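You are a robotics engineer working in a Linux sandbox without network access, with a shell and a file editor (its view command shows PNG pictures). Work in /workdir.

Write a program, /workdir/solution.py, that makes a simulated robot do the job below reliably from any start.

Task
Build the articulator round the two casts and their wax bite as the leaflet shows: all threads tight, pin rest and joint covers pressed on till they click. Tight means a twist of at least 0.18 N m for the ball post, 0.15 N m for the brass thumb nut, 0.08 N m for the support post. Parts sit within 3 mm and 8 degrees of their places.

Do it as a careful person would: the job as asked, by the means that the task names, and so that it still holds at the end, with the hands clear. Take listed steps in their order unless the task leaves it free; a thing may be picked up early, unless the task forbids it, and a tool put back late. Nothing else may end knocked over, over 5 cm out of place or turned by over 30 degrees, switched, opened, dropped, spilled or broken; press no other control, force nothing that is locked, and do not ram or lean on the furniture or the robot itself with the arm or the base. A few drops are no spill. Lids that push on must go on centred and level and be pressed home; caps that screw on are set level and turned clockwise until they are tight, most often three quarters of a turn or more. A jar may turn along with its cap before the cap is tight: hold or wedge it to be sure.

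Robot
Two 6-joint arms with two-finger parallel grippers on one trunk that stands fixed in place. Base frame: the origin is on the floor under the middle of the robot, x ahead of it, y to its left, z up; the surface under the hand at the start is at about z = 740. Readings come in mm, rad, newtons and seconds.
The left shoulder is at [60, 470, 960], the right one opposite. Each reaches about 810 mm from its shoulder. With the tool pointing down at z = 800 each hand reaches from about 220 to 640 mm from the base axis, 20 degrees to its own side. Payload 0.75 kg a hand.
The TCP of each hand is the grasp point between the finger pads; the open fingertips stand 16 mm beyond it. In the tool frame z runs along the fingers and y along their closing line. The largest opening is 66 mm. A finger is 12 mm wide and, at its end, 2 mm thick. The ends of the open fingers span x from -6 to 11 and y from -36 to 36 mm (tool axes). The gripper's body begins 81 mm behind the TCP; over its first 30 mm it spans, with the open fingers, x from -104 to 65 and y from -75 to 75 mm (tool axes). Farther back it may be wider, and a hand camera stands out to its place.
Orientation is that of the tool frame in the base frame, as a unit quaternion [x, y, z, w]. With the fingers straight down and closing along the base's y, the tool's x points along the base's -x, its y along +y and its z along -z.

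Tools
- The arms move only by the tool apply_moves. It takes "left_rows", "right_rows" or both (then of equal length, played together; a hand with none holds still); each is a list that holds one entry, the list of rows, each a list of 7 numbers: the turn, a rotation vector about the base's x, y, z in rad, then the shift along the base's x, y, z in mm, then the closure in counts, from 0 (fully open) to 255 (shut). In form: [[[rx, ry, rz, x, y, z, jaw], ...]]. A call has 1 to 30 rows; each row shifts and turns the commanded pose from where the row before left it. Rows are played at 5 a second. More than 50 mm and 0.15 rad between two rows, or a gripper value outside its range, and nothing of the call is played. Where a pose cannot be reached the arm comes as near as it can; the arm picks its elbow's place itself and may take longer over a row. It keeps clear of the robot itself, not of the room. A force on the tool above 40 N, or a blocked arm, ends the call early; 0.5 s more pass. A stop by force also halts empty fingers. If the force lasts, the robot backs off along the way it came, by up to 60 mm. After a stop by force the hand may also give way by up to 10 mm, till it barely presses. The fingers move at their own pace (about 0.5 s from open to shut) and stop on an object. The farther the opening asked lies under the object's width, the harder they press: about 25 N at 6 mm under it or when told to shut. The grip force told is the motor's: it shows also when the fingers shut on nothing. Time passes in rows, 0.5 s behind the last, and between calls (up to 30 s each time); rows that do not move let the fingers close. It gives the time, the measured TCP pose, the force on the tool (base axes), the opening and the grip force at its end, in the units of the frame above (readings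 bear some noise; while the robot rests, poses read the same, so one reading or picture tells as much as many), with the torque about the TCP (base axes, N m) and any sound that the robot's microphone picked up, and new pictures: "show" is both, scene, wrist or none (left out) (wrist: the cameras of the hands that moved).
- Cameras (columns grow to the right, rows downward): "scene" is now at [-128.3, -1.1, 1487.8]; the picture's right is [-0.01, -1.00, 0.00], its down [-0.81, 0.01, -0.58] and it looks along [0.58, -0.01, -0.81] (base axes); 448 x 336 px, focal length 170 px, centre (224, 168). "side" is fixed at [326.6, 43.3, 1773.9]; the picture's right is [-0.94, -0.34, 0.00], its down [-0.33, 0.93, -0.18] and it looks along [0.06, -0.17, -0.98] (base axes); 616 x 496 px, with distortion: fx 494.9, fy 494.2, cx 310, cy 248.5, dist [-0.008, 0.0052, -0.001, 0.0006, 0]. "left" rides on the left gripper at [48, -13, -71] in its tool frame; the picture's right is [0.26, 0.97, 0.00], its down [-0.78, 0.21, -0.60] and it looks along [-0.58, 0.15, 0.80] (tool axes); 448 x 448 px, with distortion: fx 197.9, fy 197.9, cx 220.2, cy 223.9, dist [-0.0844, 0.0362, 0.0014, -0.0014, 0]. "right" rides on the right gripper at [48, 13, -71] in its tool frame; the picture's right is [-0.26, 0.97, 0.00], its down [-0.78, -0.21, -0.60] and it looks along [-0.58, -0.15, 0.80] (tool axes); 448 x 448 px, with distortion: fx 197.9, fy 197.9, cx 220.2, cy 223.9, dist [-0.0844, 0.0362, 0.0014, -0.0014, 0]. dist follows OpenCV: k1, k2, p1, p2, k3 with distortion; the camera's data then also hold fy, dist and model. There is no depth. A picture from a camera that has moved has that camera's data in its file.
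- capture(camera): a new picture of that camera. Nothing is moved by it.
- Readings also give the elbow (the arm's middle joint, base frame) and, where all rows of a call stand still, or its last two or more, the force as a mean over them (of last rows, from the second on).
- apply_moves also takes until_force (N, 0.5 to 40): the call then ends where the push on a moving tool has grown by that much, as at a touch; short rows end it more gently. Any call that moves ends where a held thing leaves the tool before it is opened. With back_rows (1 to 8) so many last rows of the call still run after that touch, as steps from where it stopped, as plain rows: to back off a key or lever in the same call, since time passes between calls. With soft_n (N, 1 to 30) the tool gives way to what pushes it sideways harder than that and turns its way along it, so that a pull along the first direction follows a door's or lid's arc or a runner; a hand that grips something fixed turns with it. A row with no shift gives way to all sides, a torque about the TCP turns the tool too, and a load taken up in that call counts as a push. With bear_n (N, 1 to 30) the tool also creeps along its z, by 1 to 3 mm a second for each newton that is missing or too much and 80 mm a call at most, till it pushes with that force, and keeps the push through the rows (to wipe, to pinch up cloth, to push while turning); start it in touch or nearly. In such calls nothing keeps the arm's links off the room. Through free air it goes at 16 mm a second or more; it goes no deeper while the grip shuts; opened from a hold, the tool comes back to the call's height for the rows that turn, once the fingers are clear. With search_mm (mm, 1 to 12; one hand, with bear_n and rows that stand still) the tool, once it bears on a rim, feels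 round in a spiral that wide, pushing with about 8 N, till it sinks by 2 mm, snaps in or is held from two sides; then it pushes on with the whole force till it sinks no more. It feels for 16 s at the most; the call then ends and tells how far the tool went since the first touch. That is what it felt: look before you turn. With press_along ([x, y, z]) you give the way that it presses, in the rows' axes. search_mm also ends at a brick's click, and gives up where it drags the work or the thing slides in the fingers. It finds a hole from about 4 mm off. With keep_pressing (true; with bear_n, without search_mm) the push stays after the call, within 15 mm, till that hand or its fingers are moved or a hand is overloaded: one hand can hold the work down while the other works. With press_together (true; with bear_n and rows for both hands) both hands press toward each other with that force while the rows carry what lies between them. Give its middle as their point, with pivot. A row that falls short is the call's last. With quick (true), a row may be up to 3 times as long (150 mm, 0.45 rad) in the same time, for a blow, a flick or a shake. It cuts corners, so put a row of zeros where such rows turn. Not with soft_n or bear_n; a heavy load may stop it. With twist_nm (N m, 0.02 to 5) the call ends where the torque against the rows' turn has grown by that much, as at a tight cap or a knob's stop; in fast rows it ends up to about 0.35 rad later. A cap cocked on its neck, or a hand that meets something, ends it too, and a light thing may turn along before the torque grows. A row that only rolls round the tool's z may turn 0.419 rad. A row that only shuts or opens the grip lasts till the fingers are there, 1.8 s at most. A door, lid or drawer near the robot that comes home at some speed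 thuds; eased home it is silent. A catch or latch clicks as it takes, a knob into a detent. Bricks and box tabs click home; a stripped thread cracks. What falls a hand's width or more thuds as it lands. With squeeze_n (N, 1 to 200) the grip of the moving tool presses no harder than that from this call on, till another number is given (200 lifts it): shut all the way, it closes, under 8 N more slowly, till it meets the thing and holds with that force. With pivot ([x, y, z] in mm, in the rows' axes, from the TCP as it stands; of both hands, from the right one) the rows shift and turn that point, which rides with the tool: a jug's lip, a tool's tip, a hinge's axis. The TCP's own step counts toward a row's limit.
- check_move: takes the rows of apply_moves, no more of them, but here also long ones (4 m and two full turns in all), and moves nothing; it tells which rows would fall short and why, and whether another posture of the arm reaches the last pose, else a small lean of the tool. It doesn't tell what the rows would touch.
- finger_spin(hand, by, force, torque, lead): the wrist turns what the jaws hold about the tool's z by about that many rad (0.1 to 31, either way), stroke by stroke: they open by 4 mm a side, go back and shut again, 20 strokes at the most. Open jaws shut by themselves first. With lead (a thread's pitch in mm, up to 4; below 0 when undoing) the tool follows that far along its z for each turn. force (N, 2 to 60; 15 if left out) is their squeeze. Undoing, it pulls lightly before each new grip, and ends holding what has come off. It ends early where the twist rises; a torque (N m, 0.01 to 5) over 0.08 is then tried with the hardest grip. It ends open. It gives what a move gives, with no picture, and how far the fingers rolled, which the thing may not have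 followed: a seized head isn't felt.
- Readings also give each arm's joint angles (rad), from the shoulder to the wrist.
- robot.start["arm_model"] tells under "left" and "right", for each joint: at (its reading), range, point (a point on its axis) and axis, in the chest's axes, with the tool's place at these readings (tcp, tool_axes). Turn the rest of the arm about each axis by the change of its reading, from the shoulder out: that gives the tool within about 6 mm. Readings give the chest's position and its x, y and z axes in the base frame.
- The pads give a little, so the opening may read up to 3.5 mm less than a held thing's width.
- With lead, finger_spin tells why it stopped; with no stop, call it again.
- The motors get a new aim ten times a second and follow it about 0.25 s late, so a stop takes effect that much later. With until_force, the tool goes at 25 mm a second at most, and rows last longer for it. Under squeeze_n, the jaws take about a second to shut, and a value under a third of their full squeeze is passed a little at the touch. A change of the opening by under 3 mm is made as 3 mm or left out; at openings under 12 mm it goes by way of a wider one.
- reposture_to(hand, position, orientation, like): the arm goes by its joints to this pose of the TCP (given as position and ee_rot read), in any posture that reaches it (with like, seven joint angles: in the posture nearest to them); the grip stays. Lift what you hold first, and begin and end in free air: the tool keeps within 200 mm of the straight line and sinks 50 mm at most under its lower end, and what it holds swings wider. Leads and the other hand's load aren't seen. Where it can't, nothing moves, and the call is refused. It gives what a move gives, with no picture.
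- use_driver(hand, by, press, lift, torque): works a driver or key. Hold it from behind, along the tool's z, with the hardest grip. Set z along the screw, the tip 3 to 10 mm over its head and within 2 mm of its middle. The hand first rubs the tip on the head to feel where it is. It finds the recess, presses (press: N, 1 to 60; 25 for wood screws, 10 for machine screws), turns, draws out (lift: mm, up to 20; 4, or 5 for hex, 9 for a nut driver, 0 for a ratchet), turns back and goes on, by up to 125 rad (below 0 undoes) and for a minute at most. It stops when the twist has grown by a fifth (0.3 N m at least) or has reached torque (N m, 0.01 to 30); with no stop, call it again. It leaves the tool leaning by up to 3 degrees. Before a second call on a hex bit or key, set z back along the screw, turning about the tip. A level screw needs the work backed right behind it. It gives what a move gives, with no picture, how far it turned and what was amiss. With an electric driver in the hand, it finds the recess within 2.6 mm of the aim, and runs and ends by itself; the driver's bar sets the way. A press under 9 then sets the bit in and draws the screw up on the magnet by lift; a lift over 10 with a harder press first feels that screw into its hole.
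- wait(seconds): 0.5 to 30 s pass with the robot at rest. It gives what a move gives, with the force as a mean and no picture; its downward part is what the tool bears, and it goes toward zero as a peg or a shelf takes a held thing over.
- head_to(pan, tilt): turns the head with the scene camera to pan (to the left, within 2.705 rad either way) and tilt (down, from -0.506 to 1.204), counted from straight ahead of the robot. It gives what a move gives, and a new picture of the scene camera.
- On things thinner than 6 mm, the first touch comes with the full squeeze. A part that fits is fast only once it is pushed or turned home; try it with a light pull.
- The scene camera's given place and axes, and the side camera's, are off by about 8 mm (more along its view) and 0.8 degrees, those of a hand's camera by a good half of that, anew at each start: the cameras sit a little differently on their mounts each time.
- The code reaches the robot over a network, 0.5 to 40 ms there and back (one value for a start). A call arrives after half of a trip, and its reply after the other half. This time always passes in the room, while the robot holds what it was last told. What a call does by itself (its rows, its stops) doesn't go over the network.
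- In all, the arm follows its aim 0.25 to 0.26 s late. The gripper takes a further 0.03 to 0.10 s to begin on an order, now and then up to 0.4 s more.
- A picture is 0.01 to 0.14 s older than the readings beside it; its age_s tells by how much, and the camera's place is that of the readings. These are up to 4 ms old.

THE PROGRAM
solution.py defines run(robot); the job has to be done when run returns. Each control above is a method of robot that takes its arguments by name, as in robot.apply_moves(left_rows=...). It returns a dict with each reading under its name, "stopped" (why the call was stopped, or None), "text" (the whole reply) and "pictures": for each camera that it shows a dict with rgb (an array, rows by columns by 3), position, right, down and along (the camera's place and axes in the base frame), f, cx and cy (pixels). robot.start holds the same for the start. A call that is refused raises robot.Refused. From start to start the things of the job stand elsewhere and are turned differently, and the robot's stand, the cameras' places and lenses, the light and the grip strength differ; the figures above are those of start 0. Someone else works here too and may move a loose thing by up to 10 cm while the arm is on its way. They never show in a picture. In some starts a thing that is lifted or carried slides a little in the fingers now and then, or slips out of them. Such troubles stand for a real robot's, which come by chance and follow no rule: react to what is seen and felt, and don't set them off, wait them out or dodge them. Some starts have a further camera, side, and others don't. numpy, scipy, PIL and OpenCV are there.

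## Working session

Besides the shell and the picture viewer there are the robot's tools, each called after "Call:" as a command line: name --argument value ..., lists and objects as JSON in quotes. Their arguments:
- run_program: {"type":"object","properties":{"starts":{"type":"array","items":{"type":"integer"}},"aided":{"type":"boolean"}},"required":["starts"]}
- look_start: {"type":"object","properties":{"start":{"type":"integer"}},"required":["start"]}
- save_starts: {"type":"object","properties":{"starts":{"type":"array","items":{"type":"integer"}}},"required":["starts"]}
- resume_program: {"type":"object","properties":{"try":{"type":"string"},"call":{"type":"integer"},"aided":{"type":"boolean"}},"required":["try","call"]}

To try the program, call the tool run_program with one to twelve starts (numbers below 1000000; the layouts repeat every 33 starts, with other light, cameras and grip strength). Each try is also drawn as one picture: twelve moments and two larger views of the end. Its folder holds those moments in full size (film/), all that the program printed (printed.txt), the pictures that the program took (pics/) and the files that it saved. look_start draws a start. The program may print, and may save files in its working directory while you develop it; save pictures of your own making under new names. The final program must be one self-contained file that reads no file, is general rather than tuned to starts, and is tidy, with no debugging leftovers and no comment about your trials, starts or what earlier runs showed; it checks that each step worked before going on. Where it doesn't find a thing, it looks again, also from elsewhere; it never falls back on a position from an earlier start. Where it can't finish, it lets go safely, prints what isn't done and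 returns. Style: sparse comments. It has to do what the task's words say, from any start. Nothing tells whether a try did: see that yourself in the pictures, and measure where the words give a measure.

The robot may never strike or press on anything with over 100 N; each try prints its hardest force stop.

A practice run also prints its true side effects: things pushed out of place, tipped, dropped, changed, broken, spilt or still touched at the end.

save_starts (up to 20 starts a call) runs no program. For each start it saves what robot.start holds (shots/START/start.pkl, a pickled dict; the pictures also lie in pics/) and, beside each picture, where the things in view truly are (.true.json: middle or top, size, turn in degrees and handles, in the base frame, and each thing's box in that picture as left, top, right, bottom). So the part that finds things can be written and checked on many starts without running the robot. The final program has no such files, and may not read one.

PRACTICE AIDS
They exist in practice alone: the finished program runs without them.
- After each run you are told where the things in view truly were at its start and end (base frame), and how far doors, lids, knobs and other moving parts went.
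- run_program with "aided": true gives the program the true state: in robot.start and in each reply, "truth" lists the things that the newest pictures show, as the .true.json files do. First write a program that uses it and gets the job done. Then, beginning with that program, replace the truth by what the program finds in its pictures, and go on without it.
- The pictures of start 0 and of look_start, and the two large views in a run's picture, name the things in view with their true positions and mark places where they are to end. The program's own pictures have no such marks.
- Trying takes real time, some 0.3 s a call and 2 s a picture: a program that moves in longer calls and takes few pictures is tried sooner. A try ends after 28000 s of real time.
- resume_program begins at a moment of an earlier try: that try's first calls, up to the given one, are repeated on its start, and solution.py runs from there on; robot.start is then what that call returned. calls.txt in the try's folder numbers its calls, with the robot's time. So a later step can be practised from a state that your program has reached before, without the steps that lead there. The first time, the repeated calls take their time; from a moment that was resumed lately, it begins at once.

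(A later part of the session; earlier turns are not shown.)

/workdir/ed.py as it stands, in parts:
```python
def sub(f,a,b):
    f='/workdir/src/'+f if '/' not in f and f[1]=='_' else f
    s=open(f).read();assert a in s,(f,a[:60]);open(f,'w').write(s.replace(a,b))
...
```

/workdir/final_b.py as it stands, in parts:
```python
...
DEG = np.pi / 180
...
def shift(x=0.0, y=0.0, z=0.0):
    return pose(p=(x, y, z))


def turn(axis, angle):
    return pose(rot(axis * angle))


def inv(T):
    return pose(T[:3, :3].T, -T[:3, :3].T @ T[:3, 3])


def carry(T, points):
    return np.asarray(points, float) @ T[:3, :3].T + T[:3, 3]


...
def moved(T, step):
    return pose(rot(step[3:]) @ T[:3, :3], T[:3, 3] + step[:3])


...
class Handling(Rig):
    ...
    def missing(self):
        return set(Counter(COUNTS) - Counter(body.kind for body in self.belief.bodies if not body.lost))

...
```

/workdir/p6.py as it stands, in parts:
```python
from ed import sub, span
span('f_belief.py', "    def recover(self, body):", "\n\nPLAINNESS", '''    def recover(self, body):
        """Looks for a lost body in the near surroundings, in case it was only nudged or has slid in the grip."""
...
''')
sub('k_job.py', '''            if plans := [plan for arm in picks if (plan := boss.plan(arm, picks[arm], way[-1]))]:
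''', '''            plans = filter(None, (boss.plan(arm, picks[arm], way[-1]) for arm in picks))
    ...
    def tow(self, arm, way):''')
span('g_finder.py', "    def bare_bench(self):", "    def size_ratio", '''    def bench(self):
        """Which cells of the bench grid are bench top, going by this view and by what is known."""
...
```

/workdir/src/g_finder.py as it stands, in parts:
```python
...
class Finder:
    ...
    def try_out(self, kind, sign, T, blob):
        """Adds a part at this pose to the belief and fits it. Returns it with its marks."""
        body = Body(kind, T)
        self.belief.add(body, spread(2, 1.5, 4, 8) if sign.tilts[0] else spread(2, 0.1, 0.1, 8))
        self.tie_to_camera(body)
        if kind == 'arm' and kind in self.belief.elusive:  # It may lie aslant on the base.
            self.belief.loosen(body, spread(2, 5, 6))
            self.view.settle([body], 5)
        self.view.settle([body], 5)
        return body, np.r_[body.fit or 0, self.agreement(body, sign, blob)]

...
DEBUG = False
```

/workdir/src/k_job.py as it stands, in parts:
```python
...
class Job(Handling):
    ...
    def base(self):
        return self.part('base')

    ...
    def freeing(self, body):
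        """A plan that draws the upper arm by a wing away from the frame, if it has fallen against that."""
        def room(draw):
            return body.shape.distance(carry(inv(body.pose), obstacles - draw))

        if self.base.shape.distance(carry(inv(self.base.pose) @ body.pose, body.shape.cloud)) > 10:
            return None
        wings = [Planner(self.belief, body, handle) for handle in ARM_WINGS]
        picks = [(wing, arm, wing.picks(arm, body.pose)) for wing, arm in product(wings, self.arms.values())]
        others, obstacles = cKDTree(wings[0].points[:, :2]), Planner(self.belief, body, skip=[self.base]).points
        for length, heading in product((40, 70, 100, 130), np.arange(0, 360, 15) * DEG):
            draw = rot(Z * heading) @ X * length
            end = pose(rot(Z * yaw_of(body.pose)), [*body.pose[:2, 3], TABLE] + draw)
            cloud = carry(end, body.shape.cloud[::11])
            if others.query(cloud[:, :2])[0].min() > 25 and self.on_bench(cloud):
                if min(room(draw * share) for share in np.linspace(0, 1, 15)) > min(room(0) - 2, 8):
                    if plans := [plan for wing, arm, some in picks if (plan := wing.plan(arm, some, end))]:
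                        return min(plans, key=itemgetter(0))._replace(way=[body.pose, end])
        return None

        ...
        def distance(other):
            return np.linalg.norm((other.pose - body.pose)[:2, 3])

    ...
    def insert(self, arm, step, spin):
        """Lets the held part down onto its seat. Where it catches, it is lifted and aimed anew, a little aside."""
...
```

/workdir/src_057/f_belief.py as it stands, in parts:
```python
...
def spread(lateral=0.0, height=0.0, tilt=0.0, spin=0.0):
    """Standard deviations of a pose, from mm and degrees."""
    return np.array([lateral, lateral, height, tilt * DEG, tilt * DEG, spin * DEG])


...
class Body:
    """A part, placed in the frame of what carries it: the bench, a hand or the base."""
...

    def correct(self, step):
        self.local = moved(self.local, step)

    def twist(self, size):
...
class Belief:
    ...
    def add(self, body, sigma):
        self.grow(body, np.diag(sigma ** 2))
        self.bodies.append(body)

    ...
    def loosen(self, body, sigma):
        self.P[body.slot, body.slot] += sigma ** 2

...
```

Call:
resume_program --try "057_start209" --call 541

```text
start 209: the program ran to its end; ended at 1340 s after 20 calls; force stops 0; side effects: none; picture: runs/058_start209/film.png
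truly, at the start (base frame, mm): articulator base middle [526.0, -152.0, 794.0], turned -86.0 degrees; pillar middle [528.0, 185.0, 781.0], turned -90.0 degrees; pillar middle [476.0, 185.0, 781.0], turned -90.0 degrees; cross bar middle [357.0, 20.0, 746.0], turned -86.0 degrees; green mounting plate middle [336.0, -420.0, 747.0], turned -99.0 degrees; plaster block middle [579.0, -315.0, 751.0], turned -94.0 degrees; lower cast middle [479.0, -376.0, 752.0], turned -73.0 degrees; wax bite middle [333.0, -296.0, 745.0], turned -83.0 degrees; upper cast middle [451.0, -289.0, 754.0], turned -92.0 degrees; plaster block middle [481.0, -559.0, 751.0], turned -80.0 degrees; red mounting plate middle [588.0, -444.0, 756.0], turned -119.0 degrees; upper arm middle [535.0, 29.0, 751.0], turned -89.0 degrees; guide pin middle [579.0, 186.0, 812.0], turned -90.0 degrees; ball post middle [322.0, -86.0, 758.0], turned -90.0 degrees; ball post middle [395.0, -133.0, 758.0], turned -83.0 degrees; pin rest middle [338.0, -220.0, 748.0], turned -104.0 degrees
truly, at the end (base frame, mm): articulator base middle [394.0, -129.0, 794.0], turned -114.0 degrees; pillar middle [432.0, -205.0, 790.0], turned -140.0 degrees; pillar middle [476.0, -105.0, 790.0], turned -169.0 degrees; cross bar middle [455.0, -155.0, 831.0], turned -114.0 degrees; green mounting plate middle [395.0, -130.0, 762.0], turned -114.0 degrees; plaster block middle [397.0, -127.0, 844.0], turned -114.0 degrees; lower cast middle [395.0, -129.0, 794.0], turned -114.0 degrees; wax bite middle [392.0, -126.0, 807.0], turned -114.0 degrees; upper cast middle [396.0, -128.0, 823.0], turned -114.0 degrees; plaster block middle [395.0, -129.0, 776.0], turned -114.0 degrees; red mounting plate middle [397.0, -127.0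, 866.0], turned -114.0 degrees; upper arm middle [393.0, -72.0, 759.0], turned -106.0 degrees; guide pin middle [579.0, 186.0, 812.0], turned -90.0 degrees; ball post middle [432.0, -206.0, 855.0], turned 162.0 degrees; ball post middle [477.0, -105.0, 855.0], turned -64.0 degrees; pin rest middle [339.0, -104.0, 763.0], turned -177.0 degrees
fit(STEPS[len(job.seated)]);checkpoint(job,f'step {len(job.seated)}')
    ~~~~~~~^^^^^^^^^^^^^^^^^^^^^^^^
  File "solution.py", line 2499, in fit
    body = min(self.loose(step.kind), key=lambda body: np.linalg.norm(body.pose[:3, 3] - SHOULDER['right']))
ValueError: min() iterable argument is empty
```

```bash
cd /workdir; cut -c1-170 runs/058_start209/dev.txt | head -70
```

```text
#2 1298s view base fit 0.98 W[ 395.7 -129.1  740. ] y-114.1 t0.0 False {'nut', 'support', 'pin', 'arm', 'cover'}
#4 1302s view base fit 0.19 W[ 395.7 -129.1  740. ] y-113.9 t0.0 False {'nut', 'support', 'pin', 'arm', 'cover'}
#6 1306s view base fit None W[ 395.7 -129.1  740. ] y-114.0 t0.0 False {'nut', 'pin', 'arm'}
#8 1310s view base fit None W[ 395.7 -129.1  740. ] y-114.0 t0.0 False {'nut', 'pin', 'arm'}
#10 1315s view base fit None W[ 395.7 -129.   740. ] y-114.0 t0.0 False {'pin', 'arm'}
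#12 1320s view base fit 0.89 W[ 395.6 -129.1  740. ] y-114.1 t0.1 False {'pin', 'arm'}
#16 1332s view base fit 0.46 W[ 395.7 -129.5  740. ] y-114.2 t0.0 False {'arm'}
#18 1336s view base fit None W[ 395.6 -129.4  740. ] y-114.2 t0.0 False {'arm'}
#20 1340s view base fit 0.61 W[ 395.7 -129.4  740. ] y-114.3 t0.0 False {'arm'}
Traceback (most recent call last):
  File "solution.py", line 2605, in run
    try: main(robot)
         ~~~~^^^^^^^
  File "solution.py", line 2636, in main
    job.fit(STEPS[len(job.seated)]);checkpoint(job,f'step {len(job.seated)}')
    ~~~~~~~^^^^^^^^^^^^^^^^^^^^^^^^
  File "solution.py", line 2499, in fit
    body = min(self.loose(step.kind), key=lambda body: np.linalg.norm(body.pose[:3, 3] - SHOULDER['right']))
ValueError: min() iterable argument is empty
```

```bash
cd /workdir; cat > /tmp/e4.py <<'E'
import sys;sys.path.insert(0,'/workdir')
from ed import sub,span
sub('g_finder.py',"""        if kind == 'arm' and kind in self.belief.elusive:  # It may lie aslant on the base.
            self.belief.loosen(body, spread(2, 5, 6))
""","""        if kind == 'arm' and any(other.kind == 'base' and body.gap(other) < 0 for other in self.belief.bodies):
            self.belief.loosen(body, spread(2, 5, 6))  # It may lie aslant on the base.
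""")
sub('f_belief.py',"""    def correct(self, step):
        self.local = moved(self.local, step)
""","""    def gap(self, other):
        return other.shape.distance(carry(inv(other.pose) @ self.pose, self.shape.cloud))

    def correct(self, step):
        self.local = moved(self.local, step)
""")
sub('k_job.py',"if self.base.shape.distance(carry(inv(self.base.pose) @ body.pose, body.shape.cloud)) > 10:","if body.gap(self.base) > 10:")
sub('/workdir/ex18.py',"    try:\n        while","""    global DEBUG;DEBUG=True
    a=Body('arm',shift(400,-90,740)@turn(Z,-110*DEG));a.lost=True;job.belief.add(a,spread(5,.1,.1,5)) if 'arm' in job.missing() else print('found already')
    try:
        while""")
E
python /tmp/e4.py; sh mk.sh ex18.py
```

```text
(no output)
```

Call:
resume_program --try "057_start209" --call 541

```text
start 209: the program ran to its end; ended at 1450 s after 62 calls; force stops 0; side effects: none; picture: runs/059_start209/film.png
truly, at the start (base frame, mm): articulator base middle [526.0, -152.0, 794.0], turned -86.0 degrees; pillar middle [528.0, 185.0, 781.0], turned -90.0 degrees; pillar middle [476.0, 185.0, 781.0], turned -90.0 degrees; cross bar middle [357.0, 20.0, 746.0], turned -86.0 degrees; green mounting plate middle [336.0, -420.0, 747.0], turned -99.0 degrees; plaster block middle [579.0, -315.0, 751.0], turned -94.0 degrees; lower cast middle [479.0, -376.0, 752.0], turned -73.0 degrees; wax bite middle [333.0, -296.0, 745.0], turned -83.0 degrees; upper cast middle [451.0, -289.0, 754.0], turned -92.0 degrees; plaster block middle [481.0, -559.0, 751.0], turned -80.0 degrees; red mounting plate middle [588.0, -444.0, 756.0], turned -119.0 degrees; upper arm middle [535.0, 29.0, 751.0], turned -89.0 degrees; guide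 pin middle [579.0, 186.0, 812.0], turned -90.0 degrees; ball post middle [322.0, -86.0, 758.0], turned -90.0 degrees; ball post middle [395.0, -133.0, 758.0], turned -83.0 degrees; pin rest middle [338.0, -220.0, 748.0], turned -104.0 degrees
truly, at the end (base frame, mm): articulator base middle [394.0, -129.0, 794.0], turned -114.0 degrees; pillar middle [432.0, -205.0, 790.0], turned -140.0 degrees; pillar middle [476.0, -105.0, 790.0], turned -169.0 degrees; cross bar middle [455.0, -155.0, 831.0], turned -114.0 degrees; green mounting plate middle [395.0, -130.0, 762.0], turned -114.0 degrees; plaster block middle [396.0, -129.0, 844.0], turned -114.0 degrees; lower cast middle [395.0, -129.0, 794.0], turned -114.0 degrees; wax bite middle [392.0, -126.0, 807.0], turned -114.0 degrees; upper cast middle [396.0, -128.0, 823.0], turned -114.0 degrees; plaster block middle [395.0, -129.0, 776.0], turned -114.0 degrees; red mounting plate middle [397.0, -129.0, 866.0], turned -114.0 degrees; upper arm middle [397.0, -130.0, 871.0], turned -114.0 degrees; guide pin middle [579.0, 186.0, 812.0], turned -90.0 degrees; ball post middle [432.0, -206.0, 855.0], turned 162.0 degrees; ball post middle [477.0, -105.0, 855.0], turned -64.0 degrees; pin rest middle [339.0, -104.0, 763.0], turned -177.0 degrees
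found already
[] 62 calls 12 cpu
```

```bash
cd /workdir; cut -c1-150 runs/059_start209/dev.txt | head -70
```

```text
#2 1298s view base fit 0.98 W[ 395.8 -129.1  740. ] y-114.2 t0.0 False {'pin', 'cover', 'support', 'arm', 'nut'}
#4 1302s view base fit 0.22 W[ 395.7 -129.   740. ] y-114.0 t0.0 False {'pin', 'cover', 'support', 'arm', 'nut'}
#6 1306s view base fit None W[ 395.7 -129.   740. ] y-114.1 t0.0 False {'arm', 'pin', 'nut'}
#8 1311s view base fit None W[ 395.7 -129.   740. ] y-114.1 t0.0 False {'arm', 'pin', 'nut'}
#10 1315s view base fit None W[ 395.7 -129.   740. ] y-114.1 t0.0 False {'arm', 'pin'}
#12 1320s view base fit 0.92 W[ 395.7 -129.1  740. ] y-114.1 t0.1 False {'arm', 'pin'}
#16 1332s view base fit 0.49 W[ 395.6 -129.4  740. ] y-114.2 t0.1 False set()
#18 1337s view base fit None W[ 395.6 -129.4  740. ] y-114.1 t0.0 False set()
#20 1341s view base fit 0.8 W[ 395.7 -129.4  740. ] y-114.3 t0.0 False set()
#22 1350s hover arm fit 0.88 B[-51.3 -26.3   8.4] y8.1 t6.7 l w42.9 lean22 F[-11.  11.   1.]
#24 1355s aim arm fit 0.78 B[-51.3 -26.2   8.3] y8.1 t6.8 l w42.9 lean23 F[-11.  13.   2.] [-0.4  2.3  0.   0.   0.  -0. ]
#25 1357s aim arm fit 0.75 B[-51.3 -26.2   8.3] y8.1 t6.8 l w42.9 lean23 F[ 3. -3. -4.] [ 0.9  0.5  3.  -0.  -0.   0. ]
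#26 1359s aim arm fit 0.74 B[-51.3 -26.2   8.3] y8.2 t6.9 l w42.9 lean22 F[ 4. -3. -4.] [ 1.3 -0.4  1.6 -0.  -0.   0. ]
#27 1361s shut arm fit 0.75 B[-51.2 -27.    8.3] y9.0 t6.9 l w27.8 lean22 F[ 13. -14.  -0.]
#30 1369s tow arm fit 0.92 W[427.8  51.6 740. ] y-106.7 t0.1 l w39.6 lean18 F[11. -8. -4.]
#32 1376s hover arm fit 0.85 W[427.9  51.9 740. ] y-106.7 t0.1 l w35.5 lean1 F[ 7. -9. -2.]
#34 1382s aim arm fit 0.87 W[427.9  51.8 740. ] y-106.7 t0.1 l w35.5 lean0 F[-7.  8.  2.] [ 0.5 -0.1  1.9 -0.  -0.   0. ]
#35 1384s aim arm fit 0.89 W[427.9  51.8 740. ] y-106.7 t0.1 l w35.5 lean0 F[-2.  2. -4.] [ 0.4 -0.1  1.9 -0.  -0.   0. ]
#36 1385s shut arm fit 0.89 W[427.8  51.8 740. ] y-106.6 t0.1 l w19.6 lean0 F[-0.  1.  1.]
#40 1397s tow arm fit 0.84 W[371.    8.5 740. ] y-77.4 t0.0 l w31.4 lean1 F[-1.  1. -5.]
#45 1413s hover arm fit 0.99 W[371.    8.5 740.1] y-77.4 t0.1 r w42.9 lean10 F[-3. -3.  1.]
#47 1418s aim arm fit 0.98 W[370.9   8.5 740.1] y-77.4 t0.1 r w42.9 lean10 F[1. 3. 2.] [-1.3  1.1  0.5  0.  -0.   0. ]
#48 1419s aim arm fit 0.99 W[371.    8.4 740.1] y-77.4 t0.1 r w42.5 lean10 F[5. 6. 3.] [-0.5  2.5  2.8  0.  -0.   0. ]
#49 1421s aim arm fit 0.99 W[370.9   8.4 740.1] y-77.4 t0.1 r w42.9 lean10 F[ -8. -11.   1.] [-0.7  0.  -1.1  0.   0.   0. ]
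#50 1423s shut arm fit 0.98 W[371.    8.5 740.1] y-77.4 t0.2 r w27.4 lean10 F[ -8. -12.   2.]
#51 1426s lifted arm fit 0.97 W[369.8   6.3 779.3] y-77.8 t0.8 r w27.4 lean10 F[-1. -2. -6.] False
#54 1435s over arm fit 0.96 B[ -0.8  -1.2 148.4] y0.1 t0.4 r w27.4 lean10 F[2. 2. 1.] 1.57 28.4 27.0
#55 1437s over arm fit 0.97 B[  0.2  -0.2 145.2] y0.2 t0.2 r w27.4 lean10 F[3. 3. 1.] 0.54 25.2 27.0
#56 1439s in arm fit 0.97 B[  0.   -0.1 139.5] y0.2 t0.2 r w27.4 lean10 F[1. 2. 1.] 0.43 19.52 18.5
#57 1441s in arm fit 0.97 B[ -0.3  -0.2 136.4] y0.2 t0.2 r w27.4 lean10 F[2. 1. 2.] 0.59 16.42 15.0
#58 1443s in arm fit 0.97 B[ -0.1  -0.  130.4] y-0.0 t0.3 r w27.4 lean10 F[1. 2. 3.] 0.19 10.44 9.0
#59 1445s in arm fit 0.97 B[ -0.5  -0.3 122.8] y-0.1 t0.0 r w27.4 lean10 F[1. 2. 2.] 0.66 2.79 1.0
#60 1446s in arm fit 0.97 B[ -0.5  -0.1 120.6] y0.1 t0.3 r w27.4 lean10 F[-1.  2. 16.] 0.58 0.56 -4.5
#62 1450s sits arm fit 0.97 B[  0.2   0.5 119.6] y0.0 t0.6 r w39.6 lean11 F[-0. -1. -5.] 0.62 -0.41 False
#62 1450s SEATED arm fit 0.97 B[  0.2   0.5 119.6] y0.0 t0.6 r w39.6 lean11 F[-0. -1. -5.] 0.62 -0.41
CHECKPOINT step 14 call 62
```

```bash
cd /workdir; python clean.py; python -c "import runpy;runpy.run_path('solution.py')['run']"; cp solution.py final_c.py; cp -r src src_060
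```

```text
once: []
unused in grips {'upright'}
2512 lines; 0 over 120; 
```

Call:
run_program --starts '[214,215,216,217,218,219,220,221,222,223,224,225]'

```text
start 214: the program ran to its end; ended at 2199 s after 956 calls; force stops 0; side effects: none; picture: runs/060_start214/film.png
truly, at the start (base frame, mm): articulator base middle [562.0, -147.0, 794.0], turned -113.0 degrees; pillar middle [528.0, 185.0, 781.0], turned -90.0 degrees; pillar middle [476.0, 185.0, 781.0], turned -90.0 degrees; cross bar middle [405.0, 97.0, 746.0], turned -95.0 degrees; green mounting plate middle [353.0, -410.0, 747.0], turned -91.0 degrees; plaster block middle [546.0, -341.0, 751.0], turned -88.0 degrees; lower cast middle [475.0, -422.0, 752.0], turned -109.0 degrees; wax bite middle [349.0, -245.0, 745.0], turned -105.0 degrees; upper cast middle [454.0, -291.0, 754.0], turned -86.0 degrees; plaster block middle [475.0, -558.0, 751.0], turned -73.0 degrees; red mounting plate middle [605.0, -432.0, 756.0], turned -67.0 degrees; upper arm middle [599.0, 68.0, 751.0], turned -93.0 degrees; guide pin middle [579.0, 186.0, 812.0], turned -90.0 degrees; ball post middle [388.0, -92.0, 758.0], turned -73.0 degrees; ball post middle [344.0, -169.0, 758.0], turned -83.0 degrees; pin rest middle [409.0, -144.0, 748.0], turned -84.0 degrees
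truly, at the end (base frame, mm): articulator base middle [368.0, -73.0, 794.0], turned -142.0 degrees; pillar middle [365.0, -160.0, 790.0], turned -168.0 degrees; pillar middle [452.0, -92.0, 790.0], turned -155.0 degrees; cross bar middle [409.0, -126.0, 831.0], turned -143.0 degrees; green mounting plate middle [369.0, -75.0, 762.0], turned -143.0 degrees; plaster block middle [369.0, -74.0, 844.0], turned -143.0 degrees; lower cast middle [369.0, -75.0, 794.0], turned -144.0 degrees; wax bite middle [367.0, -71.0, 807.0], turned -143.0 degrees; upper cast middle [369.0, -74.0, 823.0], turned -143.0 degrees; plaster block middle [369.0, -75.0, 776.0], turned -143.0 degrees; red mounting plate middle [369.0, -74.0, 866.0], turned 37.0 degrees; upper arm middle [371.0, -75.0, 871.0], turned -143.0 degrees; guide pin middle [333.0, -25.0, 837.0], turned -132.0 degrees; ball post middle [452.0, -93.0, 855.0], turned -84.0 degrees; ball post middle [365.0, -160.0, 855.0], turned -121.0 degrees; pin rest middle [331.0, -25.0, 763.0], turned -155.0 degrees
The articulator is built.

start 215: the program ran to its end; ended at 2025 s after 884 calls; force stops 0; side effects: none; picture: runs/060_start215/film.png
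truly, at the start (base frame, mm): articulator base middle [535.0, -165.0, 794.0], turned -88.0 degrees; pillar middle [528.0, 185.0, 781.0], turned -90.0 degrees; pillar middle [476.0, 185.0, 781.0], turned -90.0 degrees; cross bar middle [358.0, 9.0, 746.0], turned -55.0 degrees; green mounting plate middle [359.0, -424.0, 747.0], turned -82.0 degrees; plaster block middle [544.0, -317.0, 751.0], turned -98.0 degrees; lower cast middle [458.0, -422.0, 752.0], turned -82.0 degrees; wax bite middle [325.0, -308.0, 745.0], turned -87.0 degrees; upper cast middle [452.0, -303.0, 754.0], turned -87.0 degrees; plaster block middle [463.0, -543.0, 751.0], turned -81.0 degrees; red mounting plate middle [613.0, -419.0, 756.0], turned -96.0 degrees; upper arm middle [570.0, 35.0, 751.0], turned -120.0 degrees; guide pin middle [579.0, 186.0, 812.0], turned -90.0 degrees; ball post middle [406.0, -144.0, 758.0], turned -91.0 degrees; ball post middle [323.0, -167.0, 758.0], turned -57.0 degrees; pin rest middle [401.0, -238.0, 748.0], turned -96.0 degrees
truly, at the end (base frame, mm): articulator base middle [382.0, -128.0, 794.0], turned -105.0 degrees; pillar middle [432.0, -198.0, 790.0], turned -116.0 degrees; pillar middle [461.0, -93.0, 790.0], turned -165.0 degrees; cross bar middle [446.0, -144.0, 831.0], turned -105.0 degrees; green mounting plate middle [383.0, -128.0, 762.0], turned -105.0 degrees; plaster block middle [382.0, -128.0, 844.0], turned -106.0 degrees; lower cast middle [382.0, -129.0, 794.0], turned -105.0 degrees; wax bite middle [378.0, -127.0, 807.0], turned -105.0 degrees; upper cast middle [382.0, -128.0, 823.0], turned -105.0 degrees; plaster block middle [383.0, -128.0, 776.0], turned -105.0 degrees; red mounting plate middle [382.0, -128.0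, 866.0], turned -105.0 degrees; upper arm middle [385.0, -128.0, 871.0], turned -105.0 degrees; guide pin middle [322.0, -112.0, 837.0], turned -105.0 degrees; ball post middle [431.0, -198.0, 855.0], turned -91.0 degrees; ball post middle [461.0, -92.0, 855.0], turned -55.0 degrees; pin rest middle [324.0, -111.0, 763.0], turned -67.0 degrees
The articulator is built.

start 216: the program ran to its end; ended at 1923 s after 829 calls; force stops 0; side effects: none; picture: runs/060_start216/film.png
truly, at the start (base frame, mm): articulator base middle [510.0, -145.0, 794.0], turned -87.0 degrees; pillar middle [528.0, 185.0, 781.0], turned -90.0 degrees; pillar middle [476.0, 185.0, 781.0], turned -90.0 degrees; cross bar middle [313.0, -4.0, 746.0], turned -91.0 degrees; green mounting plate middle [334.0, -401.0, 747.0], turned -83.0 degrees; plaster block middle [558.0, -328.0, 751.0], turned -103.0 degrees; lower cast middle [472.0, -416.0, 752.0], turned -80.0 degrees; wax bite middle [357.0, -313.0, 745.0], turned -77.0 degrees; upper cast middle [473.0, -283.0, 754.0], turned -67.0 degrees; plaster block middle [499.0, -539.0, 751.0], turned -110.0 degrees; red mounting plate middle [593.0, -449.0, 756.0], turned -77.0 degrees; upper arm middle [499.0, 27.0, 751.0], turned -81.0 degrees; guide pin middle [579.0, 186.0, 812.0], turned -90.0 degrees; ball post middle [366.0, -80.0, 758.0], turned -86.0 degrees; ball post middle [373.0, -125.0, 758.0], turned -89.0 degrees; pin rest middle [384.0, -228.0, 748.0], turned -94.0 degrees
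truly, at the end (base frame, mm): articulator base middle [372.0, -73.0, 794.0], turned -130.0 degrees; pillar middle [387.0, -158.0, 790.0], turned -176.0 degrees; pillar middle [458.0, -74.0, 790.0], turned -162.0 degrees; cross bar middle [423.0, -115.0, 831.0], turned -130.0 degrees; green mounting plate middle [373.0, -74.0, 762.0], turned -131.0 degrees; plaster block middle [374.0, -73.0, 844.0], turned -133.0 degrees; lower cast middle [373.0, -74.0, 794.0], turned -131.0 degrees; wax bite middle [370.0, -71.0, 807.0], turned -131.0 degrees; upper cast middle [374.0, -73.0, 823.0], turned -132.0 degrees; plaster block middle [373.0, -74.0, 776.0], turned -131.0 degrees; red mounting plate middle [374.0, -73.0, 866.0], turned 47.0 degrees; upper arm middle [376.0, -73.0, 871.0], turned -131.0 degrees; guide pin middle [327.0, -32.0, 837.0], turned -115.0 degrees; ball post middle [387.0, -158.0, 855.0], turned -102.0 degrees; ball post middle [458.0, -74.0, 855.0], turned -123.0 degrees; pin rest middle [326.0, -34.0, 763.0], turned -143.0 degrees
The articulator is built.

start 217: the program ran to its end; ended at 2077 s after 897 calls; force stops 0; side effects: none; picture: runs/060_start217/film.png
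truly, at the start (base frame, mm): articulator base middle [530.0, -160.0, 794.0], turned -95.0 degrees; pillar middle [528.0, 185.0, 781.0], turned -90.0 degrees; pillar middle [476.0, 185.0, 781.0], turned -90.0 degrees; cross bar middle [351.0, 61.0, 746.0], turned -84.0 degrees; green mounting plate middle [343.0, -413.0, 747.0], turned -77.0 degrees; plaster block middle [579.0, -308.0, 751.0], turned -78.0 degrees; lower cast middle [457.0, -412.0, 752.0], turned -91.0 degrees; wax bite middle [364.0, -318.0, 745.0], turned -108.0 degrees; upper cast middle [498.0, -336.0, 754.0], turned -88.0 degrees; plaster block middle [490.0, -547.0, 751.0], turned -78.0 degrees; red mounting plate middle [581.0, -446.0, 756.0], turned -78.0 degrees; upper arm middle [512.0, 35.0, 751.0], turned -68.0 degrees; guide pin middle [579.0, 186.0, 812.0], turned -90.0 degrees; ball post middle [332.0, -106.0, 758.0], turned -80.0 degrees; ball post middle [346.0, -155.0, 758.0], turned -84.0 degrees; pin rest middle [390.0, -236.0, 748.0], turned -81.0 degrees
truly, at the end (base frame, mm): articulator base middle [368.0, -106.0, 794.0], turned -133.0 degrees; pillar middle [379.0, -191.0, 790.0], turned 136.0 degrees; pillar middle [454.0, -112.0, 790.0], turned -165.0 degrees; cross bar middle [417.0, -151.0, 831.0], turned -133.0 degrees; green mounting plate middle [369.0, -108.0, 762.0], turned -134.0 degrees; plaster block middle [369.0, -107.0, 844.0], turned -134.0 degrees; lower cast middle [368.0, -109.0, 794.0], turned -134.0 degrees; wax bite middle [365.0, -105.0, 807.0], turned -134.0 degrees; upper cast middle [368.0, -108.0, 823.0], turned -134.0 degrees; plaster block middle [369.0, -108.0, 776.0], turned -134.0 degrees; red mounting plate middle [368.0, -107.0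, 866.0], turned 46.0 degrees; upper arm middle [370.0, -108.0, 871.0], turned -133.0 degrees; guide pin middle [324.0, -65.0, 837.0], turned -121.0 degrees; ball post middle [379.0, -192.0, 855.0], turned -139.0 degrees; ball post middle [454.0, -112.0, 855.0], turned -96.0 degrees; pin rest middle [324.0, -65.0, 763.0], turned -154.0 degrees
The articulator is built.

start 218: the program ran to its end; ended at 2199 s after 951 calls; force stops 0; side effects: none; picture: runs/060_start218/film.png
truly, at the start (base frame, mm): articulator base middle [517.0, -197.0, 794.0], turned -85.0 degrees; pillar middle [528.0, 185.0, 781.0], turned -90.0 degrees; pillar middle [476.0, 185.0, 781.0], turned -90.0 degrees; cross bar middle [429.0, 15.0, 746.0], turned -61.0 degrees; green mounting plate middle [323.0, -411.0, 747.0], turned -90.0 degrees; plaster block middle [560.0, -334.0, 751.0], turned -89.0 degrees; lower cast middle [475.0, -415.0, 752.0], turned -90.0 degrees; wax bite middle [389.0, -330.0, 745.0], turned -94.0 degrees; upper cast middle [463.0, -338.0, 754.0], turned -95.0 degrees; plaster block middle [491.0, -531.0, 751.0], turned -98.0 degrees; red mounting plate middle [629.0, -448.0, 756.0], turned -73.0 degrees; upper arm middle [582.0, 40.0, 751.0], turned -83.0 degrees; guide pin middle [579.0, 186.0, 812.0], turned -90.0 degrees; ball post middle [347.0, -91.0, 758.0], turned -56.0 degrees; ball post middle [352.0, -148.0, 758.0], turned -90.0 degrees; pin rest middle [315.0, -245.0, 748.0], turned -89.0 degrees
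truly, at the end (base frame, mm): articulator base middle [368.0, -111.0, 794.0], turned -126.0 degrees; pillar middle [390.0, -194.0, 790.0], turned 173.0 degrees; pillar middle [455.0, -106.0, 790.0], turned -158.0 degrees; cross bar middle [422.0, -150.0, 831.0], turned -126.0 degrees; green mounting plate middle [370.0, -113.0, 762.0], turned -126.0 degrees; plaster block middle [370.0, -113.0, 844.0], turned -128.0 degrees; lower cast middle [370.0, -114.0, 794.0], turned -127.0 degrees; wax bite middle [367.0, -111.0, 807.0], turned -129.0 degrees; upper cast middle [370.0, -113.0, 823.0], turned -129.0 degrees; plaster block middle [370.0, -113.0, 776.0], turned -127.0 degrees; red mounting plate middle [370.0, -113.0, 866.0], turned -127.0 degrees; upper arm middle [371.0, -113.0, 871.0], turned -127.0 degrees; guide pin middle [320.0, -76.0, 837.0], turned -130.0 degrees; ball post middle [454.0, -106.0, 855.0], turned -38.0 degrees; ball post middle [390.0, -195.0, 855.0], turned -132.0 degrees; pin rest middle [319.0, -76.0, 763.0], turned -164.0 degrees
The articulator is built.

start 219: the program ran to its end; ended at 1893 s after 809 calls; force stops 0; side effects: none; picture: runs/060_start219/film.png
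truly, at the start (base frame, mm): articulator base middle [515.0, -151.0, 794.0], turned -61.0 degrees; pillar middle [528.0, 185.0, 781.0], turned -90.0 degrees; pillar middle [476.0, 185.0, 781.0], turned -90.0 degrees; cross bar middle [396.0, 58.0, 746.0], turned -74.0 degrees; green mounting plate middle [380.0, -415.0, 747.0], turned -90.0 degrees; plaster block middle [558.0, -324.0, 751.0], turned -89.0 degrees; lower cast middle [455.0, -396.0, 752.0], turned -101.0 degrees; wax bite middle [354.0, -308.0, 745.0], turned -106.0 degrees; upper cast middle [451.0, -301.0, 754.0], turned -92.0 degrees; plaster block middle [494.0, -531.0, 751.0], turned -65.0 degrees; red mounting plate middle [592.0, -418.0, 756.0], turned -96.0 degrees; upper arm middle [547.0, 63.0, 751.0], turned -98.0 degrees; guide pin middle [579.0, 186.0, 812.0], turned -90.0 degrees; ball post middle [326.0, -89.0, 758.0], turned -83.0 degrees; ball post middle [376.0, -59.0, 758.0], turned -94.0 degrees; pin rest middle [342.0, -236.0, 748.0], turned -96.0 degrees
truly, at the end (base frame, mm): articulator base middle [388.0, -143.0, 794.0], turned -103.0 degrees; pillar middle [441.0, -211.0, 790.0], turned -102.0 degrees; pillar middle [465.0, -104.0, 790.0], turned 174.0 degrees; cross bar middle [454.0, -157.0, 831.0], turned -103.0 degrees; green mounting plate middle [389.0, -143.0, 762.0], turned -103.0 degrees; plaster block middle [388.0, -144.0, 844.0], turned -105.0 degrees; lower cast middle [388.0, -144.0, 794.0], turned -104.0 degrees; wax bite middle [383.0, -143.0, 807.0], turned -105.0 degrees; upper cast middle [388.0, -144.0, 823.0], turned -105.0 degrees; plaster block middle [389.0, -144.0, 776.0], turned -104.0 degrees; red mounting plate middle [388.0, -144.0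, 866.0], turned -104.0 degrees; upper arm middle [390.0, -144.0, 871.0], turned -103.0 degrees; guide pin middle [328.0, -130.0, 837.0], turned -112.0 degrees; ball post middle [441.0, -211.0, 855.0], turned -81.0 degrees; ball post middle [465.0, -104.0, 855.0], turned -60.0 degrees; pin rest middle [329.0, -130.0, 763.0], turned -175.0 degrees
The articulator is built.

start 220: the program ran to its end; ended at 1973 s after 856 calls; force stops 0; side effects: none; picture: runs/060_start220/film.png
truly, at the start (base frame, mm): articulator base middle [504.0, -157.0, 794.0], turned -85.0 degrees; pillar middle [528.0, 185.0, 781.0], turned -90.0 degrees; pillar middle [476.0, 185.0, 781.0], turned -90.0 degrees; cross bar middle [409.0, 25.0, 746.0], turned -114.0 degrees; green mounting plate middle [333.0, -439.0, 747.0], turned -100.0 degrees; plaster block middle [565.0, -330.0, 751.0], turned -104.0 degrees; lower cast middle [486.0, -418.0, 752.0], turned -97.0 degrees; wax bite middle [357.0, -316.0, 745.0], turned -112.0 degrees; upper cast middle [460.0, -328.0, 754.0], turned -94.0 degrees; plaster block middle [477.0, -503.0, 751.0], turned -73.0 degrees; red mounting plate middle [582.0, -427.0, 756.0], turned -70.0 degrees; upper arm middle [563.0, 53.0, 751.0], turned -88.0 degrees; guide pin middle [579.0, 186.0, 812.0], turned -90.0 degrees; ball post middle [373.0, -99.0, 758.0], turned -75.0 degrees; ball post middle [380.0, -164.0, 758.0], turned -56.0 degrees; pin rest middle [320.0, -222.0, 748.0], turned -100.0 degrees
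truly, at the end (base frame, mm): articulator base middle [378.0, -101.0, 794.0], turned -121.0 degrees; pillar middle [407.0, -182.0, 790.0], turned 176.0 degrees; pillar middle [463.0, -87.0, 790.0], turned -167.0 degrees; cross bar middle [435.0, -134.0, 831.0], turned -121.0 degrees; green mounting plate middle [379.0, -102.0, 762.0], turned -120.0 degrees; plaster block middle [380.0, -102.0, 844.0], turned -122.0 degrees; lower cast middle [380.0, -103.0, 794.0], turned -121.0 degrees; wax bite middle [375.0, -100.0, 807.0], turned -121.0 degrees; upper cast middle [379.0, -102.0, 823.0], turned -122.0 degrees; plaster block middle [380.0, -102.0, 776.0], turned -121.0 degrees; red mounting plate middle [380.0, -103.0, 866.0], turned 59.0 degrees; upper arm middle [381.0, -102.0, 871.0], turned -121.0 degrees; guide pin middle [327.0, -70.0, 837.0], turned -125.0 degrees; ball post middle [463.0, -87.0, 855.0], turned -64.0 degrees; ball post middle [407.0, -182.0, 855.0], turned -40.0 degrees; pin rest middle [326.0, -70.0, 763.0], turned -151.0 degrees
The articulator is built.

start 221: the program ran to its end; ended at 1990 s after 851 calls; force stops 0; side effects: none; picture: runs/060_start221/film.png
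truly, at the start (base frame, mm): articulator base middle [536.0, -185.0, 794.0], turned -93.0 degrees; pillar middle [528.0, 185.0, 781.0], turned -90.0 degrees; pillar middle [476.0, 185.0, 781.0], turned -90.0 degrees; cross bar middle [368.0, 39.0, 746.0], turned -116.0 degrees; green mounting plate middle [354.0, -403.0, 747.0], turned -82.0 degrees; plaster block middle [570.0, -322.0, 751.0], turned -94.0 degrees; lower cast middle [472.0, -425.0, 752.0], turned -82.0 degrees; wax bite middle [383.0, -316.0, 745.0], turned -77.0 degrees; upper cast middle [465.0, -335.0, 754.0], turned -77.0 degrees; plaster block middle [502.0, -560.0, 751.0], turned -112.0 degrees; red mounting plate middle [631.0, -423.0, 756.0], turned -109.0 degrees; upper arm middle [593.0, 26.0, 751.0], turned -83.0 degrees; guide pin middle [579.0, 186.0, 812.0], turned -90.0 degrees; ball post middle [350.0, -66.0, 758.0], turned -101.0 degrees; ball post middle [438.0, -77.0, 758.0], turned -93.0 degrees; pin rest middle [380.0, -243.0, 748.0], turned -125.0 degrees
truly, at the end (base frame, mm): articulator base middle [374.0, -137.0, 794.0], turned -126.0 degrees; pillar middle [395.0, -220.0, 790.0], turned 159.0 degrees; pillar middle [460.0, -131.0, 790.0], turned -172.0 degrees; cross bar middle [427.0, -175.0, 831.0], turned -127.0 degrees; green mounting plate middle [375.0, -138.0, 762.0], turned -126.0 degrees; plaster block middle [375.0, -138.0, 844.0], turned -124.0 degrees; lower cast middle [376.0, -139.0, 794.0], turned -126.0 degrees; wax bite middle [372.0, -136.0, 807.0], turned -125.0 degrees; upper cast middle [375.0, -138.0, 823.0], turned -124.0 degrees; plaster block middle [375.0, -138.0, 776.0], turned -126.0 degrees; red mounting plate middle [375.0, -139.0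, 866.0], turned -124.0 degrees; upper arm middle [377.0, -139.0, 871.0], turned -127.0 degrees; guide pin middle [326.0, -100.0, 837.0], turned -115.0 degrees; ball post middle [395.0, -220.0, 855.0], turned 151.0 degrees; ball post middle [460.0, -132.0, 855.0], turned -43.0 degrees; pin rest middle [325.0, -101.0, 763.0], turned -177.0 degrees
The articulator is built.

start 222: the program ran to its end; ended at 2032 s after 901 calls; force stops 0; side effects: none; picture: runs/060_start222/film.png
truly, at the start (base frame, mm): articulator base middle [485.0, -186.0, 794.0], turned -91.0 degrees; pillar middle [528.0, 185.0, 781.0], turned -90.0 degrees; pillar middle [476.0, 185.0, 781.0], turned -90.0 degrees; cross bar middle [379.0, 57.0, 746.0], turned -117.0 degrees; green mounting plate middle [325.0, -396.0, 747.0], turned -91.0 degrees; plaster block middle [566.0, -324.0, 751.0], turned -77.0 degrees; lower cast middle [495.0, -433.0, 752.0], turned -95.0 degrees; wax bite middle [373.0, -318.0, 745.0], turned -81.0 degrees; upper cast middle [459.0, -335.0, 754.0], turned -93.0 degrees; plaster block middle [511.0, -541.0, 751.0], turned -80.0 degrees; red mounting plate middle [614.0, -415.0, 756.0], turned -92.0 degrees; upper arm middle [557.0, 2.0, 751.0], turned -103.0 degrees; guide pin middle [579.0, 186.0, 812.0], turned -90.0 degrees; ball post middle [394.0, -80.0, 758.0], turned -94.0 degrees; ball post middle [334.0, -83.0, 758.0], turned -75.0 degrees; pin rest middle [326.0, -179.0, 748.0], turned -102.0 degrees
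truly, at the end (base frame, mm): articulator base middle [365.0, -97.0, 794.0], turned -130.0 degrees; pillar middle [380.0, -181.0, 790.0], turned -118.0 degrees; pillar middle [451.0, -97.0, 790.0], turned -161.0 degrees; cross bar middle [416.0, -139.0, 831.0], turned -130.0 degrees; green mounting plate middle [366.0, -98.0, 762.0], turned -131.0 degrees; plaster block middle [366.0, -99.0, 844.0], turned -130.0 degrees; lower cast middle [367.0, -98.0, 794.0], turned -132.0 degrees; wax bite middle [363.0, -96.0, 807.0], turned -132.0 degrees; upper cast middle [366.0, -99.0, 823.0], turned -131.0 degrees; plaster block middle [366.0, -98.0, 776.0], turned -132.0 degrees; red mounting plate middle [366.0, -99.0, 866.0], turned -131.0 degrees; upper arm middle [367.0, -99.0, 871.0], turned -130.0 degrees; guide pin middle [320.0, -59.0, 837.0], turned -120.0 degrees; ball post middle [451.0, -97.0, 855.0], turned -73.0 degrees; ball post middle [380.0, -182.0, 855.0], turned -91.0 degrees; pin rest middle [319.0, -58.0, 763.0], turned -159.0 degrees
The articulator is built.

start 223: the program ran to its end; ended at 2089 s after 904 calls; force stops 0; side effects: none; picture: runs/060_start223/film.png
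truly, at the start (base frame, mm): articulator base middle [490.0, -185.0, 794.0], turned -90.0 degrees; pillar middle [528.0, 185.0, 781.0], turned -90.0 degrees; pillar middle [476.0, 185.0, 781.0], turned -90.0 degrees; cross bar middle [357.0, 89.0, 746.0], turned -65.0 degrees; green mounting plate middle [412.0, -395.0, 747.0], turned -95.0 degrees; plaster block middle [577.0, -334.0, 751.0], turned -91.0 degrees; lower cast middle [496.0, -420.0, 752.0], turned -98.0 degrees; wax bite middle [354.0, -290.0, 745.0], turned -81.0 degrees; upper cast middle [485.0, -313.0, 754.0], turned -67.0 degrees; plaster block middle [487.0, -514.0, 751.0], turned -72.0 degrees; red mounting plate middle [615.0, -436.0, 756.0], turned -96.0 degrees; upper arm middle [523.0, -21.0, 751.0], turned -93.0 degrees; guide pin middle [579.0, 186.0, 812.0], turned -90.0 degrees; ball post middle [408.0, -28.0, 758.0], turned -102.0 degrees; ball post middle [337.0, -85.0, 758.0], turned -62.0 degrees; pin rest middle [350.0, -220.0, 748.0], turned -100.0 degrees
truly, at the end (base frame, mm): articulator base middle [368.0, -99.0, 794.0], turned -125.0 degrees; pillar middle [391.0, -182.0, 790.0], turned -172.0 degrees; pillar middle [454.0, -92.0, 790.0], turned -153.0 degrees; cross bar middle [422.0, -136.0, 831.0], turned -125.0 degrees; green mounting plate middle [369.0, -100.0, 762.0], turned -126.0 degrees; plaster block middle [368.0, -99.0, 844.0], turned -124.0 degrees; lower cast middle [369.0, -100.0, 794.0], turned -129.0 degrees; wax bite middle [365.0, -97.0, 807.0], turned -128.0 degrees; upper cast middle [368.0, -99.0, 823.0], turned -126.0 degrees; plaster block middle [369.0, -100.0, 776.0], turned -127.0 degrees; red mounting plate middle [369.0, -99.0,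 866.0], turned -124.0 degrees; upper arm middle [371.0, -100.0, 871.0], turned -125.0 degrees; guide pin middle [319.0, -64.0, 837.0], turned -121.0 degrees; ball post middle [391.0, -182.0, 855.0], turned -51.0 degrees; ball post middle [454.0, -92.0, 855.0], turned -79.0 degrees; pin rest middle [318.0, -64.0, 763.0], turned -173.0 degrees
The articulator is built.

start 224: the program ran to its end; ended at 2048 s after 885 calls; force stops 0; side effects: none; picture: runs/060_start224/film.png
truly, at the start (base frame, mm): articulator base middle [583.0, -137.0, 794.0], turned -75.0 degrees; pillar middle [528.0, 185.0, 781.0], turned -90.0 degrees; pillar middle [476.0, 185.0, 781.0], turned -90.0 degrees; cross bar middle [356.0, 74.0, 746.0], turned -102.0 degrees; green mounting plate middle [341.0, -434.0, 747.0], turned -70.0 degrees; plaster block middle [572.0, -324.0, 751.0], turned -99.0 degrees; lower cast middle [485.0, -408.0, 752.0], turned -95.0 degrees; wax bite middle [353.0, -248.0, 745.0], turned -127.0 degrees; upper cast middle [472.0, -330.0, 754.0], turned -83.0 degrees; plaster block middle [492.0, -493.0, 751.0], turned -98.0 degrees; red mounting plate middle [579.0, -424.0, 756.0], turned -98.0 degrees; upper arm middle [521.0, 43.0, 751.0], turned -87.0 degrees; guide pin middle [579.0, 186.0, 812.0], turned -90.0 degrees; ball post middle [404.0, -55.0, 758.0], turned -103.0 degrees; ball post middle [393.0, -171.0, 758.0], turned -85.0 degrees; pin rest middle [448.0, -156.0, 748.0], turned -85.0 degrees
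truly, at the end (base frame, mm): articulator base middle [393.0, -116.0, 794.0], turned -104.0 degrees; pillar middle [444.0, -185.0, 790.0], turned -72.0 degrees; pillar middle [470.0, -78.0, 790.0], turned -164.0 degrees; cross bar middle [457.0, -131.0, 831.0], turned -104.0 degrees; green mounting plate middle [394.0, -117.0, 762.0], turned -105.0 degrees; plaster block middle [394.0, -116.0, 844.0], turned -103.0 degrees; lower cast middle [394.0, -117.0, 794.0], turned -106.0 degrees; wax bite middle [389.0, -115.0, 807.0], turned -106.0 degrees; upper cast middle [393.0, -117.0, 823.0], turned -104.0 degrees; plaster block middle [394.0, -117.0, 776.0], turned -106.0 degrees; red mounting plate middle [393.0, -117.0, 866.0], turned -103.0 degrees; upper arm middle [395.0, -117.0, 871.0], turned -104.0 degrees; guide pin middle [334.0, -102.0, 837.0], turned -110.0 degrees; ball post middle [444.0, -185.0, 855.0], turned -156.0 degrees; ball post middle [471.0, -79.0, 855.0], turned -73.0 degrees; pin rest middle [334.0, -102.0, 763.0], turned -115.0 degrees
The articulator is built.

start 225: the program ran to its end; ended at 2123 s after 936 calls; force stops 0; side effects: none; picture: runs/060_start225/film.png
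truly, at the start (base frame, mm): articulator base middle [508.0, -169.0, 794.0], turned -113.0 degrees; pillar middle [528.0, 185.0, 781.0], turned -90.0 degrees; pillar middle [476.0, 185.0, 781.0], turned -90.0 degrees; cross bar middle [421.0, 52.0, 746.0], turned -110.0 degrees; green mounting plate middle [417.0, -446.0, 747.0], turned -62.0 degrees; plaster block middle [570.0, -327.0, 751.0], turned -72.0 degrees; lower cast middle [498.0, -434.0, 752.0], turned -92.0 degrees; wax bite middle [340.0, -318.0, 745.0], turned -101.0 degrees; upper cast middle [467.0, -331.0, 754.0], turned -92.0 degrees; plaster block middle [498.0, -516.0, 751.0], turned -93.0 degrees; red mounting plate middle [605.0, -445.0, 756.0], turned -101.0 degrees; upper arm middle [586.0, 49.0, 751.0], turned -86.0 degrees; guide pin middle [579.0, 186.0, 812.0], turned -90.0 degrees; ball post middle [344.0, -42.0, 758.0], turned -91.0 degrees; ball post middle [336.0, -109.0, 758.0], turned -57.0 degrees; pin rest middle [328.0, -247.0, 748.0], turned -90.0 degrees
truly, at the end (base frame, mm): articulator base middle [377.0, -132.0, 794.0], turned -121.0 degrees; pillar middle [405.0, -212.0, 790.0], turned -166.0 degrees; pillar middle [461.0, -119.0, 790.0], turned -179.0 degrees; cross bar middle [433.0, -165.0, 831.0], turned -121.0 degrees; green mounting plate middle [378.0, -133.0, 762.0], turned -121.0 degrees; plaster block middle [378.0, -132.0, 844.0], turned -122.0 degrees; lower cast middle [377.0, -133.0, 794.0], turned -120.0 degrees; wax bite middle [373.0, -130.0, 807.0], turned -120.0 degrees; upper cast middle [377.0, -132.0, 823.0], turned -122.0 degrees; plaster block middle [377.0, -133.0, 776.0], turned -120.0 degrees; red mounting plate middle [378.0,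 -131.0, 866.0], turned -122.0 degrees; upper arm middle [380.0, -132.0, 871.0], turned -122.0 degrees; guide pin middle [325.0, -99.0, 837.0], turned -107.0 degrees; ball post middle [462.0, -118.0, 855.0], turned -177.0 degrees; ball post middle [405.0, -213.0, 855.0], turned -46.0 degrees; pin rest middle [325.0, -100.0, 763.0], turned -140.0 degrees
The articulator is built.
```

```bash
cd /workdir && cmp solution.py final_c.py && echo same && wc -l solution.py && ls && cat ends.py && python ends.py 060 1
```

```text
same
2512 solution.py
ba.py
ba5b.pkl
base0.py
cams5.pkl
clean.py
ctl0.py
ctl1.py
ctl2.py
ctl3.py
ctl4.py
d.sh
dev.py
devtail.py
e.sh
ed.py
ends.py
err5.pkl
errfit.py
errfit2.py
ex10.py
ex11.py
ex12.py
ex13.py
ex14.py
ex15.py
ex16.py
ex17.py
ex18.py
ex2.py
ex3.py
ex4.py
ex5.py
ex6.py
ex7.py
ex8.py
ex9.py
ex_common.py
final_a.py
final_b.py
final_c.py
finger.pkl
fitfinger.py
fitfinger2.py
geo.py
kin.py
lay.py
logr.py
mk.sh
o1
o2
p.py
p1.py
p2.py
p3.py
p4.py
p5.py
p6.py
pal.py
pics
pl.py
pm.py
rect.py
refine.py
runs
shapes_dev.py
shots
solution.py
src
src_021
src_024
src_027
src_029
src_030
src_039
src_043
src_046
src_048
src_051
src_052
src_057
src_060
start0
sum.py
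sv.py
t1.py
t10.py
t11.py
t12.py
t13.py
t14.py
t15.py
t16.py
t17.py
t18.py
t19.py
t2.py
t20.py
t21.py
t22.py
t23.py
t24.py
t25.py
t26.py
t27.py
t28.py
t29.py
t3.out
t3.py
t30.py
t31.py
t32.py
t33.py
t34.py
t35.py
t36.py
t37.py
t38.py
t39.py
t4.py
t40.py
t41.py
t42.py
t43.py
t44.py
t45.py
t5.py
t6.py
t7.py
t8.py
t9.py
v
vu.py
import sys,glob,os,cv2,numpy as np
out=[]
for d in sorted(glob.glob(f'runs/{sys.argv[1]}*')):
    fs=sorted(glob.glob(d+'/pics/*.png'),key=lambda f:int(os.path.basename(f).split('_')[0]))
    a=cv2.imread(fs[-int(sys.argv[2])])[::-1,::-1].copy();cv2.putText(a,d[9:],(5,20),0,.6,(0,255,255),2);out.append(a)
while len(out)%4: out.append(out[0]*0)
cv2.imwrite('v/a.png',np.vstack([np.hstack(out[i:i+4]) for i in range(0,len(out),4)]))
```

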